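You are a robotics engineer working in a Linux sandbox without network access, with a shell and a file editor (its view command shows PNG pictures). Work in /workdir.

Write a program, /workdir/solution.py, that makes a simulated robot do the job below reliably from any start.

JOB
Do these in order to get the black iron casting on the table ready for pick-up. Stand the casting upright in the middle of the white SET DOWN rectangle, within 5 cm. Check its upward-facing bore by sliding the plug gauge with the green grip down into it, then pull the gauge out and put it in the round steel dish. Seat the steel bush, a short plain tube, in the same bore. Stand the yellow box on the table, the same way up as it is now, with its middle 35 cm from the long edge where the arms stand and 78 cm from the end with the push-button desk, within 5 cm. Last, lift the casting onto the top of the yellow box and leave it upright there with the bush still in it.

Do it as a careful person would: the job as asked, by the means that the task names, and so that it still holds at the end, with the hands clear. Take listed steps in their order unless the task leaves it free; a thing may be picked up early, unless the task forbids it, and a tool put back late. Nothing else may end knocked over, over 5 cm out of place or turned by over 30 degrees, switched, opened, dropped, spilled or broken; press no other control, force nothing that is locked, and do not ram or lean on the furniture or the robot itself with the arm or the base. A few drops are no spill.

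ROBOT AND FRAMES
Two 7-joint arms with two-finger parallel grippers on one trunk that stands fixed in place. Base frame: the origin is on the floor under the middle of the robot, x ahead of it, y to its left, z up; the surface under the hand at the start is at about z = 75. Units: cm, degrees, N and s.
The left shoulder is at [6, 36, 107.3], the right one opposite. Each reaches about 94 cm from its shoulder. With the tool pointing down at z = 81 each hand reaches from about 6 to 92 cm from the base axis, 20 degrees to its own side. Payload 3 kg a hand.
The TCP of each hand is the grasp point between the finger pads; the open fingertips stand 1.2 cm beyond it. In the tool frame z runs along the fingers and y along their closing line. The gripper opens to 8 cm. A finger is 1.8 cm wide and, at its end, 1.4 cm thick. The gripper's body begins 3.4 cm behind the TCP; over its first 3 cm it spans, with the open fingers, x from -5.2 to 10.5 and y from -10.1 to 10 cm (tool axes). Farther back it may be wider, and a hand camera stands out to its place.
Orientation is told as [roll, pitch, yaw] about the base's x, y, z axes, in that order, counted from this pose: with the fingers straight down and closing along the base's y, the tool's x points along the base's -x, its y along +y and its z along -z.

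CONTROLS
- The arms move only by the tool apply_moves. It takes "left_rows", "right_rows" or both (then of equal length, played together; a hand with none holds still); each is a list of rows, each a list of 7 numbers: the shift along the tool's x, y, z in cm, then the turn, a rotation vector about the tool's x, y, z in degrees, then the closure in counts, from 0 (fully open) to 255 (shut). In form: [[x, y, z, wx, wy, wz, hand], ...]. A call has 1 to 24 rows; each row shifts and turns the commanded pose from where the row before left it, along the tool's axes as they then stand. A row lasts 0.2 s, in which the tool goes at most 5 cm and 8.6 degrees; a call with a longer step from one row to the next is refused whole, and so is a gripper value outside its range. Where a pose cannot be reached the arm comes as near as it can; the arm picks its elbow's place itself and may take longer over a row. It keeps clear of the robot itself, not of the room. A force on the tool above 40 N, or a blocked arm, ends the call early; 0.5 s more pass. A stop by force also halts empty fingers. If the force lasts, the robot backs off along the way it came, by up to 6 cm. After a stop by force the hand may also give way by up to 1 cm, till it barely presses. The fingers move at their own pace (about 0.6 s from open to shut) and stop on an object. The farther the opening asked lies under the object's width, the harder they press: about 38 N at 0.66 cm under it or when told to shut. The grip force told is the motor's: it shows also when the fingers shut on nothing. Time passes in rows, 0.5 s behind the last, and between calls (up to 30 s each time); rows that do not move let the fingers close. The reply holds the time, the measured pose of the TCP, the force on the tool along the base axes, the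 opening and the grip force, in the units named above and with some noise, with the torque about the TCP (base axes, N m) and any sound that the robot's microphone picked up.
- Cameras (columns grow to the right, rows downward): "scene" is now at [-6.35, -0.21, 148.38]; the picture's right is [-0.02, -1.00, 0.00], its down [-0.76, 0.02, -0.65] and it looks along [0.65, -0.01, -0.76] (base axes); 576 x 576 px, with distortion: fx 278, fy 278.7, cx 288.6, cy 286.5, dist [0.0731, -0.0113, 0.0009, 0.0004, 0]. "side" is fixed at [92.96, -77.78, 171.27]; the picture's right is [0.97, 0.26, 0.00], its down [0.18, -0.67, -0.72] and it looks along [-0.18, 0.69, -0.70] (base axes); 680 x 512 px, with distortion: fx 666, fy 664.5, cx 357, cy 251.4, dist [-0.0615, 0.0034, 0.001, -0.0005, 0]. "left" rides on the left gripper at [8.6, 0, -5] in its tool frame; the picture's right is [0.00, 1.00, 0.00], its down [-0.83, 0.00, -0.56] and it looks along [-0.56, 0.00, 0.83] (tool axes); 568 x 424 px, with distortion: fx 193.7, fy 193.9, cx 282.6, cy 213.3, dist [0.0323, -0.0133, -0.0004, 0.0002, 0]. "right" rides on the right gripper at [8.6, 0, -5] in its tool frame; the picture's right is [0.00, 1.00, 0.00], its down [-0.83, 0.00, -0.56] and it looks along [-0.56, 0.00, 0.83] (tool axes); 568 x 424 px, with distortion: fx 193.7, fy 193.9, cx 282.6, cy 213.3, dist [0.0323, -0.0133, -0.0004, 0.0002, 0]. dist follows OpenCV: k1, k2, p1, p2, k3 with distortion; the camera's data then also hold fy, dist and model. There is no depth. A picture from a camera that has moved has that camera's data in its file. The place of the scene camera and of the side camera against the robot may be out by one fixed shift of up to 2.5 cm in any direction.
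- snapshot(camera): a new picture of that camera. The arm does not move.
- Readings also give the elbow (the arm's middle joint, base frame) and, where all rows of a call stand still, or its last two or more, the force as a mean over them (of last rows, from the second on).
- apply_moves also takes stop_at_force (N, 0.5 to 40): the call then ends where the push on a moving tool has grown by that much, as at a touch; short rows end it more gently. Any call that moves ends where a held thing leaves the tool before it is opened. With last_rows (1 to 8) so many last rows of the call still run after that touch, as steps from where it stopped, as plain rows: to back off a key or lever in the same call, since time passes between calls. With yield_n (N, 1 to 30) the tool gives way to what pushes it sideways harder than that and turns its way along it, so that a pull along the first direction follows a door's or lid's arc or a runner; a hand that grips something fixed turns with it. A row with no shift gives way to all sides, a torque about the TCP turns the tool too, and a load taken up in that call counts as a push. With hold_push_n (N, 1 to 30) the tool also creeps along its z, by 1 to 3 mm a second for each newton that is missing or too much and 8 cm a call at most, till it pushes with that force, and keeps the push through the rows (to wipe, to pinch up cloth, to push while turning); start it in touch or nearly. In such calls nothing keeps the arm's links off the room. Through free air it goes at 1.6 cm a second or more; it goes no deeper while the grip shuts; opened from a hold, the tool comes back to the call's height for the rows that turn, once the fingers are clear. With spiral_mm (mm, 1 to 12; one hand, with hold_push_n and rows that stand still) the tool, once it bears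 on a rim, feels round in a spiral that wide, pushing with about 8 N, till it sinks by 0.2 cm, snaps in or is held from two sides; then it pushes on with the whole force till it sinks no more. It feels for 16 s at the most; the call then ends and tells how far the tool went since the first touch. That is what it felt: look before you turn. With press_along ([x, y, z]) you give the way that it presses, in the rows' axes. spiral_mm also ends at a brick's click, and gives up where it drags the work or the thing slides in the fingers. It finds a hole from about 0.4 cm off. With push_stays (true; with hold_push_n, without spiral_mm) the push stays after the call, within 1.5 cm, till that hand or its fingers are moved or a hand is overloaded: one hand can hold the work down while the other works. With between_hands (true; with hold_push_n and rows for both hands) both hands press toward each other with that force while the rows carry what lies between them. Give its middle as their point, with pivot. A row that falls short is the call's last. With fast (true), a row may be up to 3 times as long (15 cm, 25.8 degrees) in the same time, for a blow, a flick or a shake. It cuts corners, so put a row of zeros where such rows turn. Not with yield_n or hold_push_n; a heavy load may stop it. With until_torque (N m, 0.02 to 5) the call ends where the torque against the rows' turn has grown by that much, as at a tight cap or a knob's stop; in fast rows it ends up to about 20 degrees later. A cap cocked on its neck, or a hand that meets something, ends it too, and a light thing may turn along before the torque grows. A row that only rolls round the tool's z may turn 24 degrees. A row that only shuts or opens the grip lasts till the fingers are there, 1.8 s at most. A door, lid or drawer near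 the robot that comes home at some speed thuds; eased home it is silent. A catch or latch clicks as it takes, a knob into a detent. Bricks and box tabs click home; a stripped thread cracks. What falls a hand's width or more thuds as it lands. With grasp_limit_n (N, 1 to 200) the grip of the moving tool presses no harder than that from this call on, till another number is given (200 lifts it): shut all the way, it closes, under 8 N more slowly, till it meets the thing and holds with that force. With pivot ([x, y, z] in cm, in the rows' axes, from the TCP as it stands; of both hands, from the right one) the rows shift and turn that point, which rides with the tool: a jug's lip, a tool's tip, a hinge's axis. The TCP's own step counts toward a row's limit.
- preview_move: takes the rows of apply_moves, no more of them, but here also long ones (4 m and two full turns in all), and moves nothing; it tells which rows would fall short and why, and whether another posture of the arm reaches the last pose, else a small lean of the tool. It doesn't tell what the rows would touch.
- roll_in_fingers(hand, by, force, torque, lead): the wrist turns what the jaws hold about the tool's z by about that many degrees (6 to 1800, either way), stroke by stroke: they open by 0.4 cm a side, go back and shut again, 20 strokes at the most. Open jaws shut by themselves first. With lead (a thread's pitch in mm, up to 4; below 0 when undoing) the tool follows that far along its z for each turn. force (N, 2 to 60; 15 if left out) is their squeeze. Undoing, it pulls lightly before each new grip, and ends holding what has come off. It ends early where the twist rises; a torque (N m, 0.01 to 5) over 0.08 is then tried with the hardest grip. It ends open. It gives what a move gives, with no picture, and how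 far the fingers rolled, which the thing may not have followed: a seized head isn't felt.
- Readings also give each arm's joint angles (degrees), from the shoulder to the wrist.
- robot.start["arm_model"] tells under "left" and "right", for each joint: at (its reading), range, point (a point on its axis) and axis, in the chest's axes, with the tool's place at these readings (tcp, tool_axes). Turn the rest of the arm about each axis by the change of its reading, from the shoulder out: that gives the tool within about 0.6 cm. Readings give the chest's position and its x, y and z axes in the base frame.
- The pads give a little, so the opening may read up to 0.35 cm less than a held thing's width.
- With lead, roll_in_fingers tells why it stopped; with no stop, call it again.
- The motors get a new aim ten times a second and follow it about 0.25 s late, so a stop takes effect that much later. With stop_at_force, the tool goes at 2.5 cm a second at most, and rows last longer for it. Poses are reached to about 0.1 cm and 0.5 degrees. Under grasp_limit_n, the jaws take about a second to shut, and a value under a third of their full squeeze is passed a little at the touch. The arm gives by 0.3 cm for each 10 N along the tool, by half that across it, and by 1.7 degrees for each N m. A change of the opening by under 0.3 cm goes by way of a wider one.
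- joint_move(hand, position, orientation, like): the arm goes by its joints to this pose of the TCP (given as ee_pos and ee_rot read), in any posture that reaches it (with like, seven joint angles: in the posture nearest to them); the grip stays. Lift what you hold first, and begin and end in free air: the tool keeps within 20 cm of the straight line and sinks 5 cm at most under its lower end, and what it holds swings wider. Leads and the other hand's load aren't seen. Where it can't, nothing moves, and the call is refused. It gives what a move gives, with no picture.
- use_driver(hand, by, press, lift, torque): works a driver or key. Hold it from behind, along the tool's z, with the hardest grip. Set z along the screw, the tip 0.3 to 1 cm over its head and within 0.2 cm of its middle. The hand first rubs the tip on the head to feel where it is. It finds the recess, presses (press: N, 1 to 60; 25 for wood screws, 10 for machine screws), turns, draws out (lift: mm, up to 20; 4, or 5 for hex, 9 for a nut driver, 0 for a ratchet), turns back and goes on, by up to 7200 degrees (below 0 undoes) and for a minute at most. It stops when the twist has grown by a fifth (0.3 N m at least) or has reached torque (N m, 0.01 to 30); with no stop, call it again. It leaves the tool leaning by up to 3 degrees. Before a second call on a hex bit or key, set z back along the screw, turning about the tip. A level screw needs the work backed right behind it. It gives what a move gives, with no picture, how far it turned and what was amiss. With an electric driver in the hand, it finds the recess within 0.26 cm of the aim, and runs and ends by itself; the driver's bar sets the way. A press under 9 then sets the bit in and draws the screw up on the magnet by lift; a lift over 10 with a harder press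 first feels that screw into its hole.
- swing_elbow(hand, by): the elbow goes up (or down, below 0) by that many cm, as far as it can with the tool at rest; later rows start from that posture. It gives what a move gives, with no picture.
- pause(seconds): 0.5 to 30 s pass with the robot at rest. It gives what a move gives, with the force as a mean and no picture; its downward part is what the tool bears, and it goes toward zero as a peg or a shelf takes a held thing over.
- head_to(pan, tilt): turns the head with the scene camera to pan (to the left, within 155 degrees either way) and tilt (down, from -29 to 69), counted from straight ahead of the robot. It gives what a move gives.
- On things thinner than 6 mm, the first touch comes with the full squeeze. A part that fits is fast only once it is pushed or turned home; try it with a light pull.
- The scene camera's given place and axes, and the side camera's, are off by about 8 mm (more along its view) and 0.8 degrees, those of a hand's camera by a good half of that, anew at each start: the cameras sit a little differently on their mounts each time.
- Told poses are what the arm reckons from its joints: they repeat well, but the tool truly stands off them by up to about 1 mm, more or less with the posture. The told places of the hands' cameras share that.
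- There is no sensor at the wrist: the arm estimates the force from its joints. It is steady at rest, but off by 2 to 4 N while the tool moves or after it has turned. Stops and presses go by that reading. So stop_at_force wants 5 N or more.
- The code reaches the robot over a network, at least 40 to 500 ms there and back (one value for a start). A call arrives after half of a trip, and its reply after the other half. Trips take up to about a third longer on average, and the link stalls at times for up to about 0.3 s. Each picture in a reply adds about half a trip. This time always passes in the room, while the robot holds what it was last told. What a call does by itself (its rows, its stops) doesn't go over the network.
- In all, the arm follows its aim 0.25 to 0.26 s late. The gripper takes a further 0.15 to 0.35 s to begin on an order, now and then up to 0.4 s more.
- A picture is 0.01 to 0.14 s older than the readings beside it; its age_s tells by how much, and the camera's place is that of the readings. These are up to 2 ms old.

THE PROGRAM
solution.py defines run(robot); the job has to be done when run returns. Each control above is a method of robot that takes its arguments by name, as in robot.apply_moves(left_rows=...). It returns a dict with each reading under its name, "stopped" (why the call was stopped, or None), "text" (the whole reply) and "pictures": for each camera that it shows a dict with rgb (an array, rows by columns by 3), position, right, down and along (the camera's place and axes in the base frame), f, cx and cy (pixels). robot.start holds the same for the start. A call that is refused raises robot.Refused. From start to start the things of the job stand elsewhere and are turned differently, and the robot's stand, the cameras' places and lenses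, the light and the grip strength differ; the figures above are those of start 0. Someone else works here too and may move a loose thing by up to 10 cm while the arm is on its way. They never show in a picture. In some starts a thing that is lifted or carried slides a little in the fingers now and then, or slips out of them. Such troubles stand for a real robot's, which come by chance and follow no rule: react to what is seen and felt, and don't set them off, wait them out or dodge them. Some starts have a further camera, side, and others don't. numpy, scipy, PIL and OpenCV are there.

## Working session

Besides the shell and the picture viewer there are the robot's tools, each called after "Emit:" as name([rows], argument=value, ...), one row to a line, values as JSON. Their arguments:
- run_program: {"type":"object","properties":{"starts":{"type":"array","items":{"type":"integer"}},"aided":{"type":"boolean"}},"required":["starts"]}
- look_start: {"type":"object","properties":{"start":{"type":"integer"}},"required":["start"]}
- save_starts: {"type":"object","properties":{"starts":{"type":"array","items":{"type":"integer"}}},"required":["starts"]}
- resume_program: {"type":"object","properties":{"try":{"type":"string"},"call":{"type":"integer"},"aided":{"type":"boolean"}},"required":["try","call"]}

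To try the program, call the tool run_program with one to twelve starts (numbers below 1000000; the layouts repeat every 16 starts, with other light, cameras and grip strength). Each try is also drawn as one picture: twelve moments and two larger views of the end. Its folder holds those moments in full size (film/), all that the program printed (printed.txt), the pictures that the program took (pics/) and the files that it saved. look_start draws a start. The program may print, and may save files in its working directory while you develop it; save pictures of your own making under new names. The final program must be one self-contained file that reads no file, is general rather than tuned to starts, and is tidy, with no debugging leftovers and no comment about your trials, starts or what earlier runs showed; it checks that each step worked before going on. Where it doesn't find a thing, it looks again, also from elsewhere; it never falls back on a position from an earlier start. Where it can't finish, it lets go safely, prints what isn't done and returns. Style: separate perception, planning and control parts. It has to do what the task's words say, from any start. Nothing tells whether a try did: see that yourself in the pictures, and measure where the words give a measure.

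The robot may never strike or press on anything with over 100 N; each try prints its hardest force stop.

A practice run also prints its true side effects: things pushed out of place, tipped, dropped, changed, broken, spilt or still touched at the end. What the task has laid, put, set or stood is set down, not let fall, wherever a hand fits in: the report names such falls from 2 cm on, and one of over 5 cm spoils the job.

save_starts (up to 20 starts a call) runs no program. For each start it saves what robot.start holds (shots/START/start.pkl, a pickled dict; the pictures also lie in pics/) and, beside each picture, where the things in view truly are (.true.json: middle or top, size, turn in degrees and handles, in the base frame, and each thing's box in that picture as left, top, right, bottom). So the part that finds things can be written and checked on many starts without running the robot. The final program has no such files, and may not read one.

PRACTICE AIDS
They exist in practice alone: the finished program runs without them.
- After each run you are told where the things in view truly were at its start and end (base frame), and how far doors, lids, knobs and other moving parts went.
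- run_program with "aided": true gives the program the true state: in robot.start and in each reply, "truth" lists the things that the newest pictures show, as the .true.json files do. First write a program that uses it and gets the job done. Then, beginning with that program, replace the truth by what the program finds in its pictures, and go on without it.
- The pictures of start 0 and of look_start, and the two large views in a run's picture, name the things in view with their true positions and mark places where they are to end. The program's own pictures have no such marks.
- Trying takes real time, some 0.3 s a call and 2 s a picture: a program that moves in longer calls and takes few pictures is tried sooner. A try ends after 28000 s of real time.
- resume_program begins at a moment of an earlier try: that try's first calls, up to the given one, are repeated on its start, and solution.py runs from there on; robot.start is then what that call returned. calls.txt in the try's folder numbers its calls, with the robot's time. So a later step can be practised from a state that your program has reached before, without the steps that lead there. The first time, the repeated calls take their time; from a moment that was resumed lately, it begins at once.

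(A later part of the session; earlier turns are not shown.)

```bash
cd /workdir; cat build.sh; wc -l src/*; cat src/0_shapes.py src/1_truth.py
```

```text
#!/bin/bash
cd /workdir/src
P=1_perception.py; [ "$1" = truth ] && P=1_truth.py
if [ "$1" = final ]; then cat 0_shapes.py $P 2_planning.py 3_control.py 4_job.py > ../solution.py
else cat 0_shapes.py $P 2_planning.py 3_control.py 4_job.py 9_debug.py > ../solution.py; fi
python -m py_compile ../solution.py
  120 src/0_shapes.py
   37 src/1_truth.py
  441 src/2_planning.py
  155 src/3_control.py
  337 src/4_job.py
   70 src/9_debug.py
 1160 total
"""Get the iron casting ready for pick-up.

The casting is heavier than one hand's payload, so both hands carry it, each by one of its long walls.
One hand takes the plug gauge and the bush by their tops and feels them into the bore. The yellow box
is pinched at a free edge and drawn to its place.

Lengths are in cm, angles in degrees, forces in N, all in the base frame unless said otherwise.
A *place* is [x, y, z, yaw] of a thing's foot. A *pose* is [x, y, z, yaw, tilt] of a TCP: the fingers
point down, lean by tilt toward the heading yaw, and close along the level line across that heading.
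"""
import itertools
from dataclasses import dataclass

import cv2
import numpy as np
from scipy import ndimage, optimize
from scipy.spatial.transform import Rotation

# ======================================================================================================
# Shapes of the things, each in its own frame
# ======================================================================================================

SIDES = ("left", "right")
TABLE = 75.0
BOX_FROM_EDGE, BOX_FROM_END = 35.0, 78.0
TOLERANCE = 5.0

# Casting: the origin lies under the bore, x points to its closed end and y to its tall wall.
CASTING_MIDDLE = (3.5, 0.35, 0.0)
CASTING_WEIGHT = 31.0
BORE_TOP, BORE_BOTTOM = 4.92, 1.2
TALL_WALL_GRIP, LOW_WALL_GRIP = (-0.3, 4.5, 8.4), (5.0, -3.5, 4.2)

# Box: the origin lies under its middle and its open side faces -x.
BOX_TOP = 21.6
BOX_TOP_MIDDLE = (0.8, 0.0, BOX_TOP)

DISH_RIM, DISH_FLOOR = 4.2, 1.4

# How high a peg's foot stands in each of its homes. A spot is a free place on the table.
SEATS = {"casting": BORE_BOTTOM, "dish": DISH_FLOOR, "spot": 0.0}


@dataclass(frozen=True)
class Peg:
    """An upright cylinder that goes into the bore."""
    length: float
    width: float
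    pinch: float  # how much of its upper end the fingers take


PEGS = {"gauge": Peg(10.4, 3.2, 1.9), "bush": Peg(5.2, 2.8, 1.25)}

# Solids are upright prisms: x from, x to, y from, y to, top, and a radius added round them.
SOLIDS = {
    "casting": [(-4.0, 11.0, -4.65, 5.35, 1.2, 0), (0, 0, 0, 0, BORE_TOP, 2.2), (-3.5, 7.5, -4.4, -2.6, 4.95, 0),
                (7.0, 10.8, -3.5, 5.2, 4.4, 0), (-2.2, 1.8, 3.7, 5.3, 9.9, 0), (1.8, 2.8, 3.7, 5.3, 9.2, 0),
                (2.8, 3.8, 3.7, 5.3, 8.2, 0), (3.8, 5.0, 3.7, 5.3, 7.3, 0), (5.0, 8.3, 3.7, 5.3, 6.2, 0),
                (-4.0, -2.9, 1.3, 4.9, 6.45, 0), (-4.0, -1.2, 0.5, 3.7, 5.7, 0)],
    "gauge": [(0, 0, 0, 0, 10.4, 1.6)],
    "bush": [(0, 0, 0, 0, 5.2, 1.4)],
    "dish": [(0, 0, 0, 0, DISH_RIM, 7.5)],
    "spot": [],
    "pole": [(0, 0, 0, 0, 160, 3.5)],
    "box": [(-6.4, 7.8, -12.5, 12.5, BOX_TOP, 0), (-7.8, -6.4, -12.5, -12.2, BOX_TOP, 0),
            (-7.8, -6.4, 12.2, 12.5, BOX_TOP, 0)],
    # The furniture of the cell, from the middle of the rectangle: table, push-button desk, small parts,
    # the fences at both ends, the machine's low fixture and its tall parts.
    "area": [(-200, 200, -200, 200, 0, 0), (-8, 30, 26, 45, 10.5, 0), (13, 60, -17, 45, 3.3, 0), (19, 32, -36, -17, 3.3, 0),
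             (-46, 200, 41, 200, 200, 0), (-46, 200, -200, -100, 200, 0), (19, 200, -200, -67, 14, 0),
             (35, 200, -200, -67, 200, 0), (48, 200, -200, 200, 200, 0)],
}


def to_base(place, points):
    """Points given in the frame of a place (or of many places), in the base frame."""
    place, points = np.asarray(place, float), np.asarray(points, float)
    c, s = np.cos(np.radians(place[..., 3])), np.sin(np.radians(place[..., 3]))
    x, y, z = points[..., 0], points[..., 1], points[..., 2]
    return np.stack(np.broadcast_arrays(c * x - s * y, s * x + c * y, z), -1) + place[..., :3]


def to_local(place, points):
    return to_base([0, 0, 0, -place[3]], np.asarray(points, float) - place[:3])


def attitude(poses):
    """The tool's axes, as columns, at one or many poses."""
    yaw, tilt = np.radians(poses[..., 3]), np.radians(poses[..., 4])
    c, s, ct, st = np.cos(yaw), np.sin(yaw), np.cos(tilt), np.sin(tilt)
    return np.stack([np.stack([-ct * c, -ct * s, -st], -1), np.stack([-s, c, 0 * c], -1),
                     np.stack([st * c, st * s, -ct], -1)], -1)


def shifted(pose, by):
    out = np.array(pose, float)
    out[:3] += by
    return out


def raised(pose, height):
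    return shifted(pose, (0, 0, height))


def drawn_back(pose, distance):
    return shifted(pose, -distance * attitude(pose)[:, 2])


def wrap(angle, about=0.0):
    return (angle - about + 180) % 360 - 180 + about


def apart(a, b):
    """The level distance between two points, places or poses."""
    return float(np.hypot(a[0] - b[0], a[1] - b[1]))


class Setback(Exception):
    """A step did not go as planned and has to be taken up again."""


TRUE = {"casting": "iron casting", "gauge": "plug gauge", "bush": "steel bush", "dish": "steel parts dish", "box": "yellow box"}


class Eyes:
    def __init__(self, rig):
        self.rig = rig

    def take(self, camera):
        self.rig.picture(camera)
        return self.rig.truth

    def rough_area(self):
        t = {t["name"]: t for t in self.rig.robot.start["truth"]}["fixture table set-down area"]["top"]
        return np.array([*t, 0.0])

    def calibrate(self, side, views, area):
        return area

    def box_goal(self, views, area):
        return area[:2] + (-1, -37)

    def find(self, name, views, near=None, level=TABLE):
        T = {t["name"]: t for v in views for t in v}
        t = T.get(TRUE[name])
        if t is None or t["tilt"] > 5:
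            return None
        p = np.array([*t["centre"][:2], t["foot_top_z"][0], t["yaw"]])
        if abs(p[2] - level) > 0.6:
            return None
        p[2] = level
        if name == "casting":
            p = casting_about(p[:3], p[3])
            if "bore" in T:
                p[:2] = T["bore"]["top"][:2]
        return p
```

```bash
cd /workdir; cat src/2_planning.py
```

```text
# ======================================================================================================
# Planning
# ======================================================================================================

HOVER = 9.0  # a hand looks once more from this far over its grip
CRUISE = TABLE + 32.0  # an empty hand passes over everything on the table at this height
PARKED = {"left": np.array([44.0, 28.0, 113.0, -45.0, 0.0]), "right": np.array([42.0, -44.0, 113.0, 40.0, 0.0])}
SWINGS = (0, -35, 35, 65)  # the postures of a parked arm: elbow up, out, in and farther in
WALL_OPENING, BOX_OPENING = 3.8, 4.2
WALL_TILTS = ((20, 22), (14, 28), (28, 22), (26, 28), (42, 22), (42, 28))  # of the hands at the tall and the low wall
CAMERA_IN_TOOL, CAMERA_PITCH = np.array([8.6, 0.0, -5.0]), 34.0
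AWAY, CLOSE, GONE, UNCHECKED = range(4)  # how a leg of a route stands to the thing that it works on


def lattice(xs, ys, zs):
    return np.array(list(itertools.product(xs, ys, zs)), float)


HAND_POINTS = np.vstack([
    lattice((-2.5, 0, 2.5), np.linspace(-10, 10, 11), (-3.8,)),
    lattice((-2.7, 2.7), np.linspace(-10.3, 10.3, 11), (-5.8, -7.9, -10)),
    lattice((0,), (-10.3, 10.3), (-5.8, -7.9, -10)),
    lattice((-5.2,), (-1.8, 0, 1.8), (-4.8, -6.6, -8.5)),
    lattice((8.0, 10.6), (-1.3, 1.3), (-4.8, -7.9)),
    lattice((4.5, 6.3), (-0.6, 0.6), (-7.2,))])
# Balls round the wrist and the hand, in the tool's frame: x, y, z, radius.
WRIST_BALLS = np.array([(0, 0, -13, 4.8), (5.5, 0, -13, 3.3), (0, 0, -19, 5.2), (0, 0, -25, 5.2)])
POLE = np.array([-13.0, 0.0, 0.0, 0.0])  # it carries the robot's head
HAND_BALLS = np.array([(0, -7, -6.5, 3.8), (0, 0, -6.5, 3.8), (0, 7, -6.5, 3.8), (9.3, 0, -6.3, 2.0)])


def finger_points(opening):
    outline = [(0, 1.2), (1.4, 1.2), (0, -0.6), (1.7, -0.6), (2.6, -2.0), (0.3, -2.0), (2.6, -3.5)]
    return np.array([(x, sign * (opening / 2 + y), z) for x in (-0.9, 0.9) for sign in (-1, 1) for y, z in outline])


def in_base(poses, points):
    """Points of the tool at many poses."""
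    return poses[..., None, :3] + points @ np.swapaxes(attitude(poses), -1, -2)


def crowding(gap, margin):
    """The cost of a clearance: none when ample, steep under the margin, endless under a third of it."""
    cost = np.clip(1 - gap / (margin + 2.5), 0, None) ** 2 + 20 * np.clip(1 - gap / margin, 0, None) ** 2
    return np.where(gap < margin / 3, np.inf, cost)


class Arm:
    """The kinematics of one arm, for many postures at once."""

    def __init__(self, side, start):
        model = start["arm_model"][side]
        origin, axes = np.array(start["chest position"], float), np.array(start["chest axes"], float)
        self.inward = -1.0 if side == "left" else 1.0
        self.at, self.limits = np.array(model["at"], float), np.array(model["range"], float)
        self.points = origin + np.array(model["point"]) @ axes
        self.axes = np.array(model["axis"]) @ axes
        self.axes /= np.linalg.norm(self.axes, axis=1, keepdims=True)
        self.tcp, self.tool = origin + np.array(model["tcp"]) @ axes, (np.array(model["tool_axes"]) @ axes).T
        self.shoulder = self.points[0]
        bent = np.array([(10 - swing, -30, swing, 136, 0, 73, -35) for swing in SWINGS], float)
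        self.rest = self.follow(bent, np.tile(PARKED[side], (len(SWINGS), 4, 1)))[0][:, -1]

    def forward(self, q):
        """The TCP, the tool's axes, and a point and the direction of each joint's axis."""
        turn, shift = np.tile(np.eye(3), (len(q), 1, 1)), np.zeros((len(q), 3))
        points, axes = [], []
        for point, axis, angle in zip(self.points, self.axes, np.radians(q - self.at).T):
            points.append(turn @ point + shift)
            axes.append(turn @ axis)
            cross = np.cross(np.eye(3), axis)
            turn = turn @ (np.eye(3) + np.sin(angle)[:, None, None] * cross
                           + (1 - np.cos(angle))[:, None, None] * (cross @ cross))
            shift = points[-1] - turn @ point
        return turn @ self.tcp + shift, turn @ self.tool, np.stack(points, 1), np.stack(axes, 1)

    def follow(self, posture, paths):
        """The postures along paths of poses, by the least motion of the joints, and the cost of each.

        Postures cost more near a joint's stop, near full stretch and where joints have to race.
        """
        q, postures, costs = np.broadcast_to(posture, (len(paths), 7)), [], []
        for poses in np.swapaxes(paths, 0, 1):
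            wanted = attitude(poses)
            for _ in range(3):
                tcp, tool, points, axes = self.forward(q)
                error = np.hstack([poses[:, :3] - tcp, 15 * np.cross(tool, wanted, axis=1).sum(2)])
                jacobian = np.concatenate([np.cross(axes, tcp[:, None] - points), 30 * axes], 2)
                normal = np.swapaxes(jacobian, 1, 2) @ jacobian + 0.3 * np.eye(6)
                step = (jacobian @ np.linalg.solve(normal, error[..., None]))[..., 0]
                q = q + np.clip(np.degrees(step), -25, 25)
            room = np.minimum(np.minimum(q - self.limits[:, 0], self.limits[:, 1] - q).min(1), q[:, 3] - 36)
            leverage = np.sqrt(np.linalg.eigvalsh(normal)[:, 0])
            cost = 3 * np.clip(1 - room / 25, 0, None) ** 2 + 4 * np.clip(1 - leverage / 9, 0, None) ** 2
            postures.append(q)
            costs.append(np.where((room > 2) & (np.linalg.norm(error, axis=1) < 0.5), cost, np.inf))
        return np.stack(postures, 1), np.stack(costs, 1)

    def balls(self, q):
        """Balls that cover the links, then the hand: their centres for each posture, and their radii."""
        tcp, tool, points, axes = self.forward(q.reshape(-1, 7))
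        shoulder, upper, elbow, wrist = (points[:, i] for i in (0, 2, 3, 4))
        bar, forearm = self.inward * axes[:, 5], -axes[:, 4]
        forearm = forearm * np.sign(((elbow - wrist) * forearm).sum(1, keepdims=True))
        links = [(shoulder - (0, 0, 18), 8), (shoulder, 10), ((shoulder + upper) / 2, 7.5), (upper, 7),
                 (elbow, 9), (wrist + 31 * forearm, 6.5),
                 (wrist + 22 * forearm, 6.5), (wrist + 14 * forearm + 5.5 * bar, 5),
                 (wrist + 7 * forearm + 7.5 * bar, 4.8), (wrist + 8 * bar, 5.3), (wrist, 6)]
        on_tool = np.vstack([WRIST_BALLS, HAND_BALLS])
        centres = np.concatenate([np.stack([centre for centre, _ in links], 1),
                                  tcp[:, None] + on_tool[:, :3] @ np.swapaxes(tool, 1, 2)], 1)
        return centres.reshape(q.shape[:-1] + (-1, 3)), np.array([r for _, r in links] + list(on_tool[:, 3]))

    def heading(self, point):
        return np.degrees(np.arctan2(point[1] - self.shoulder[1], point[0] - self.shoulder[0]))

    def pose(self, point, yaw, tilt):
        """A pose with its yaw wound into the range of the last joint."""
        return np.array([*point[:3], wrap(yaw, self.heading(point) + 45 * self.inward), tilt], float)


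def gap_to(name, place, points):
    """The distance from points to a thing."""
    local = to_local(place, points).astype(np.float32)
    gap = np.full(local.shape[:-1], np.inf, np.float32)
    for x0, x1, y0, y1, top, radius in SOLIDS[name]:
        dx = np.maximum(np.abs(local[..., 0] - (x0 + x1) / 2) - (x1 - x0) / 2, 0)
        dy = np.maximum(np.abs(local[..., 1] - (y0 + y1) / 2) - (y1 - y0) / 2, 0)
        aside = np.maximum(np.sqrt(dx * dx + dy * dy) - radius, 0)
        above = np.maximum(local[..., 2] - top, 0)
        gap = np.minimum(gap, np.sqrt(aside * aside + above * above))
    return gap


def subdivide(routes, counts):
    """Paths of poses along routes of waypoints, with so many steps for each leg."""
    legs = [routes[:, i, None] + (routes[:, i + 1, None] - routes[:, i, None]) * np.linspace(0, 1, n + 1)[1:, None]
            for i, n in enumerate(counts)]
    return np.concatenate(legs, 1)


def steps_for(routes):
    legs = np.abs(np.diff(routes, axis=1))
    return np.maximum(np.ceil(np.maximum(np.linalg.norm(legs[..., :3], axis=-1) / 4,
                                         legs[..., 3:].max(-1) / 14).max(0)), 1).astype(int)


@dataclass
class Carry:
    """How two hands take the casting, how high they carry it and where they put it."""
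    grips: dict  # for each hand, its pose in the casting's frame
    postures: dict  # for each arm, the posture in which it sets out
    height: float
    goal: np.ndarray
    routes: dict  # for each hand: five waypoints up to its hover, its grip, six stations and the way out


def grip_at(place, grip):
    """A pose given in a thing's frame, in the base frame."""
    return np.array([*to_base(place, grip[:3]), place[3] + grip[3], grip[4]])


def casting_between(start, goal, share):
    """The casting's place on a straight way along which it turns about its middle."""
    middle = to_base(start, CASTING_MIDDLE) * (1 - share) + to_base(goal, CASTING_MIDDLE) * share
    return casting_about(middle, start[3] * (1 - share) + goal[3] * share)


def casting_about(middle, yaw):
    return np.array([*to_base([*middle, yaw], np.negative(CASTING_MIDDLE)), yaw])


class Planner:
    """Chooses grips and routes that the arms reach and that keep clear of everything known."""

    def __init__(self, rig, places):
        self.rig, self.places = rig, places
        self.arms = {side: Arm(side, rig.readings) for side in SIDES}

    # ---- judging routes ----

    def judge(self, routes, stages, opening, target=None, pinched=True, without=(), postures=None):
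        """The cost of each of many alternatives, given as a route for one hand or for both.

        stages tells for each leg how it stands to the target. Near a pinched target the fingers may touch it.
        """
        routes = {side: np.array(each, float) for side, each in routes.items()}
        counts = np.max([steps_for(each) for each in routes.values()], 0)
        stage = np.repeat(stages, counts)
        paths, balls, cost = {}, {}, 0.0
        for side, arm in self.arms.items():
            q = self.rig.joints(side)[None, None]
            if side in routes:
                paths[side] = subdivide(routes[side], counts)
                q, strain = arm.follow(postures[side] if postures else q[0, 0], paths[side])
                travel = np.linalg.norm(np.diff(q, axis=1), axis=-1).sum(1)
                cost = cost + strain[:, stage != UNCHECKED].max(1) + travel / 600
            balls[side] = arm.balls(q)
        (left, left_radii), (right, right_radii) = balls["left"], balls["right"]
        between = np.linalg.norm(left[..., None, :] - right[..., None, :, :], axis=-1)
        between = (between - left_radii[:, None] - right_radii)[:, stage != UNCHECKED].min((1, 2, 3))
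        cost = cost + np.where(between > -2.5, 1.5 * np.clip(1 - between / 3, 0, None) ** 2, np.inf)
        for side in routes:
            alive = np.flatnonzero(np.isfinite(cost))
            centres, radii = balls[side]
            links = centres[alive, :, :-len(HAND_BALLS)], radii[:-len(HAND_BALLS)]
            cost[alive] += crowding((gap_to("pole", POLE, links[0]) - links[1]).min((1, 2), initial=np.inf), 3.0)
            cost[alive] += self._room(paths[side][alive], links, stage, opening, target, pinched, without)
        return cost

    def _room(self, paths, links, stage, opening, target, pinched, without):
        points = in_base(paths, np.vstack([HAND_POINTS, finger_points(opening)]))
        cost = np.zeros(len(paths))
        for name, place in self.places.items():
            if name in without:
                continue
            live = stage <= (CLOSE if name == target else GONE)
            close = (stage[live] == CLOSE) & (name == target)
            hand = gap_to(name, place, points[:, live])
            if pinched:
                hand[:, close, len(HAND_POINTS):] = np.inf
            hand = crowding(hand.min(2, initial=np.inf), np.where(close, 0.15, 1.2))
            arm = crowding((gap_to(name, place, links[0][:, live]) - links[1]).min(2, initial=np.inf), 2.0)
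            cost += hand.max(1, initial=0) + arm.max(1, initial=0)
        return cost

    def transit(self, side, goal, height):
        """Waypoints from where the hand is to a pose: up, across and down."""
        here = self.rig.pose(side)
        height = max(here[2], goal[2], height)
        return [here, raised(here, height - here[2]), raised(goal, height - goal[2]), goal]

    def _best(self, side, ends, dislikes, stages, opening, floor=0.0, **how):
        """The cheapest of some endings, each a list of poses, with the way there: cost, index and route."""
        routes = [self.transit(side, end[0], max(height, floor)) + list(end[1:])
                  for end in ends for height in (0, CRUISE)]
        cost = self.judge({side: routes}, [UNCHECKED, AWAY, AWAY] + list(stages), opening, **how)
        cost += np.repeat(dislikes, 2) + np.tile([0, 0.05], len(ends))
        best = int(np.argmin(cost))
        return cost[best], best // 2, routes[best]

    # ---- one hand ----

    def way_to(self, side, pose, without=()):
        """The route to a pose in free air, or None."""
        cost, _, route = self._best(side, [[pose]], [0], [], self.rig.opening(side), without=without)
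        return route if np.isfinite(cost) else None

    def viewpoint(self, side, point, distance, unlike=None):
        """The route to a pose from which the hand's camera sees a point, if possible from a new direction."""
        arm, ends, dislikes = self.arms[side], [], []
        for yaw, slant in itertools.product(range(0, 360, 30), (22, 36, 50)):
            sight = attitude(np.array([0, 0, 0, yaw, slant]))[:, 2]
            pose = arm.pose(np.asarray(point) - distance * sight, yaw, slant - CAMERA_PITCH + 8)
            ends.append([shifted(pose, -attitude(pose) @ CAMERA_IN_TOOL)])
            sameness = 0 if unlike is None else max(0, 1 - abs(wrap(yaw - unlike)) / 80)
            dislikes.append(slant / 40 + 3 * sameness)
        cost, _, route = self._best(side, ends, dislikes, [], self.rig.opening(side))
        return cost, route

    def over_spot(self, side, point, tilt, rise, opening, floor=0.0, **how):
        """The best heading for a hand that comes straight down on a point: its cost and the route."""
        poses = [self.arms[side].pose(point, yaw, tilt) for yaw in range(0, 360, 15)]
        cost, _, route = self._best(side, [[raised(pose, rise), pose] for pose in poses],
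                                    np.zeros(len(poses)), [CLOSE], opening, floor, **how)
        return cost, route

    @staticmethod
    def pinch_height(name, tilt):
        """The height of the TCP over the foot of a peg that it holds."""
        lean = np.radians(abs(tilt))
        return PEGS[name].length - PEGS[name].pinch + 1.2 * np.cos(lean) + 0.9 * np.sin(lean)

    def take_peg(self, side, name, tilt):
        point = raised(self.places[name], self.pinch_height(name, tilt))
        return self.over_spot(side, point, tilt, HOVER, PEGS[name].width + 2.4, target=name)

    def bring_peg(self, side, name, tilt, home):
        """The way of a held peg down into one of its homes."""
        depth, pinch, clear = SEATS[home], self.pinch_height(name, tilt), self.places[home][2] + 12.5
        if "box" in self.places and self._passes_box(self.rig.pose(side), self.places[home]):
            clear = TABLE + BOX_TOP + 2
        return self.over_spot(side, raised(self.places[home], depth + pinch), tilt, 12.5 - depth,
                              PEGS[name].width + 0.9, clear + pinch, target=home, pinched=False, without=[name])

    def _passes_box(self, start, end):
        way = np.linspace([*start[:2], TABLE], [*end[:2], TABLE], 20)
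        return gap_to("box", self.places["box"], way).min() < 3

    def hand_for_peg(self, name, homes):
        """The hand and the tilt with which a peg is best taken and brought to each of its homes, or None."""
        best = (np.inf, None, None)
        for tilt, side in itertools.product((0, 12, -12, 24, -24, 36, -36), SIDES):
            cost = abs(tilt) / 12
            for home in homes:
                if cost < best[0]:
                    cost += self.bring_peg(side, name, tilt, home)[0]
            if cost < best[0]:
                cost += self.take_peg(side, name, tilt)[0]
            if cost < best[0]:
                best = (cost, side, tilt)
        return best[1] and best[1:]

    def box_slide(self, goal):
        """A pinch on the box for drawing it to a point: the hand, the grip, its width and the route to its hover."""
        place, options = self.places["box"], []
        pinches = [((-7.0, y, 18.8), tilt, 0.2, 0.0) for y in (-12.4, 12.4) for tilt in (20, 35, 50)]
        pinches += [((-5.2, 11.5, 21.3), tilt, 2.0, 1.5) for tilt in (-25, -12, 0, 15)]
        grips = [(np.array([*point, flip, tilt if flip == 0 else -tilt]), width, dislike)
                 for point, tilt, width, dislike in pinches for flip in (0, 180)]
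        for side, arm in self.arms.items():
            ends = []
            for grip, _, _ in grips:
                pose = grip_at(place, grip)
                pose = arm.pose(pose, pose[3], pose[4])
                slid = [shifted(pose, shift) for shift in box_shifts(place, goal)]
                ends.append([drawn_back(pose, HOVER), pose, *slid, drawn_back(slid[-1], HOVER)])
            cost, index, route = self._best(side, ends, [dislike for _, _, dislike in grips],
                                            [CLOSE, GONE, GONE, GONE], BOX_OPENING, target="box")
            options.append((cost, side, *grips[index][:2], route[:4]))
        best = min(options, key=lambda option: option[0])
        if not np.isfinite(best[0]):
            raise Setback("no hand can get hold of the box")
        return best[1:]

    # ---- two hands ----

    def casting_carries(self, spots, without=()):
        """Ways to carry the casting to one of some spots (middle, yaw, dislike), with their costs, the best first."""
        start, without = self.places["casting"], [*without, *self.cargo()]
        holds = [{tall: np.array([*TALL_WALL_GRIP, 0, tall_tilt]), low: np.array([*LOW_WALL_GRIP, 180, low_tilt])}
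                 for tall, low in (SIDES, SIDES[::-1]) for tall_tilt, low_tilt in WALL_TILTS]
        lifts = [self._carry(self._wound(start, hold), dict(zip(SIDES, postures)), start, start[2] + 3)
                 for hold in holds for postures in itertools.product(*(self.arms[side].rest for side in SIDES))]
        lifts = [lift for _, lift in self._ranked(lifts, 6, np.zeros(len(lifts)), without)[:45]]
        carries, dislikes = [], []
        for (middle, yaw, dislike), lift in itertools.product(spots, lifts):
            left = grip_at(start, lift.grips["left"])[3]
            turn = wrap(left + yaw - start[3], self.arms["left"].heading(middle) - 60) - left
            right = grip_at(start, lift.grips["right"])[3] + turn - self.arms["right"].heading(middle)
            if abs(left + turn - self.arms["left"].heading(middle) + 90) < 90 and abs(right - 90) < 100:
                goal = casting_about(middle, start[3] + turn)
                for height in self._carry_heights(start, goal, without):
                    carries.append(self._carry(lift.grips, lift.postures, goal, height))
                    dislikes.append(dislike + (height - TABLE) / 15 + sum(g[4] for g in lift.grips.values()) / 60)
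        return self._ranked(carries, 12, dislikes, without)

    def _ranked(self, carries, legs, dislikes, without):
        stages, costs = ([UNCHECKED, AWAY, AWAY, AWAY, CLOSE] + [GONE] * 7)[:legs], []
        for first in range(0, len(carries), 64):
            batch = carries[first:first + 64]
            costs.extend(self.judge({side: [carry.routes[side][:legs + 1] for carry in batch] for side in SIDES},
                                    stages, WALL_OPENING, "casting", without=without,
                                    postures={side: [carry.postures[side] for carry in batch] for side in SIDES}))
        costs = np.add(costs, dislikes)
        return [(costs[i], carries[i]) for i in np.argsort(costs) if np.isfinite(costs[i])]

    def blockers(self, spots):
        """The things that are best put aside before the casting is carried, and the carries that are then open."""
        loose = [name for name in (*PEGS, "box") if name not in self.cargo() and self.places[name][2] == TABLE
                 and spots[0][0][2] == TABLE]
        best = (np.inf, (), [])
        for names in (names for count in range(len(loose) + 1) for names in itertools.combinations(loose, count)):
            if best[0] > 5 * len(names) + 3:
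                ranked = self.casting_carries(spots, names)
                if ranked and ranked[0][0] + 5 * len(names) < best[0]:
                    best = (ranked[0][0] + 5 * len(names), names, [carry for _, carry in ranked])
        return best[1:]

    def places_aside(self, name, carry, without):
        """Free places near a thing where it is out of a carry's way, the nearest first."""
        home, area, free = self.places[name], self.places["area"], []
        if name == "box":
            shifts = [(x, y, 0) for x in (0, 2.5, 4, 6) for y in (0, -3, -6)]
            outline, room = lattice((-7.8, 0, 7.8), np.linspace(-12.5, 12.5, 7), (2,)), 1.0
        else:
            shifts = [to_base([0, 0, 0, turn], (way, 0, 0)) for way in (8, 13, 18, 24) for turn in range(0, 360, 30)]
            outline, room = np.array([(0, 0, 2.0)]), 7.0
        sweep = casting_sweep(self.places["casting"], carry.goal)
        sweep[:, 2] = carry.height
        sweep = np.vstack([sweep, casting_sweep(carry.goal, carry.goal)])
        for shift in shifts:
            place = shifted(home, shift)
            if name != "box" and not (-30 < place[0] - area[0] < 5 and -65 < place[1] - area[1] < 15):
                continue
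            gaps = {other: gap_to(other, self.places[other], to_base(place, outline)).min()
                    for other in self.places if other != name}
            if gaps.pop("area") > 1 and min(gaps.values()) > room and gap_to(name, place, sweep).min() > room + 2:
                self.places[name] = place
                free += [(cost + np.linalg.norm(shift) / (3 if name == "box" else 12), place)
                         for cost, _ in self._ranked([carry], 12, [0], without)]
                self.places[name] = home
        return [place for _, place in sorted(free, key=lambda each: each[0])]

    def _wound(self, place, hold):
        """A hold whose yaws come out in the range of each wrist at this place."""
        wound = {}
        for side, grip in hold.items():
            pose = grip_at(place, grip)
            wound[side] = np.array([*grip[:3], self.arms[side].pose(pose, pose[3], 0)[3] - place[3], grip[4]])
        return wound

    def cargo(self):
        """The things that ride in the casting."""
        return [name for name in PEGS if name in self.places and apart(self.places[name], self.places["casting"]) < 2]

    def _carry_heights(self, start, goal, without):
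        """The lowest height at which the casting's base clears what lies on its way, and a higher one."""
        swept, heights = casting_sweep(start, goal), []
        for height in TABLE + np.array([3.5, 8.0, 13.5, BOX_TOP + 3]):
            swept[:, 2] = height
            if all(gap_to(name, place, swept).min() > 2.4 for name, place in self.places.items()
                   if name not in ["casting", *without]) and height > max(start[2], goal[2]) + 2:
                heights.append(height)
        return sorted({*heights[:1], *[height for height in heights if height > TABLE + 13][:1]})

    def _carry(self, hold, postures, goal, height):
        start, routes = self.places["casting"], {}
        stations = [casting_between(start, goal, share) for share in np.linspace(0, 1, 5)]
        stations = [raised(station, height - station[2]) for station in stations] + [goal]
        for side, grip in hold.items():
            hover = raised(grip_at(start, grip), HOVER)
            near = drawn_back(hover, 8)
            over = raised(near, max(0, CRUISE - 4 - near[2]))
            routes[side] = ([PARKED[side], PARKED[side], over, near, hover]
                            + [grip_at(place, grip) for place in [start] + stations]
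                            + [raised(grip_at(goal, grip), HOVER)])
        return Carry(hold, postures, height, goal, routes)


def casting_sweep(start, goal):
    base = lattice(np.linspace(-4, 11, 7), np.linspace(-4.7, 5.4, 5), (0,))
    return np.vstack([to_base(casting_between(start, goal, share), base) for share in np.linspace(0, 1, 16)])


def box_shifts(place, goal):
    """The box first comes forward, clear of the small parts beside it, and then goes along the table."""
    dx, dy = goal[0] - place[0], goal[1] - place[1]
    return [(dx, min(dy, 0), 0), (dx, dy, 0)]
```

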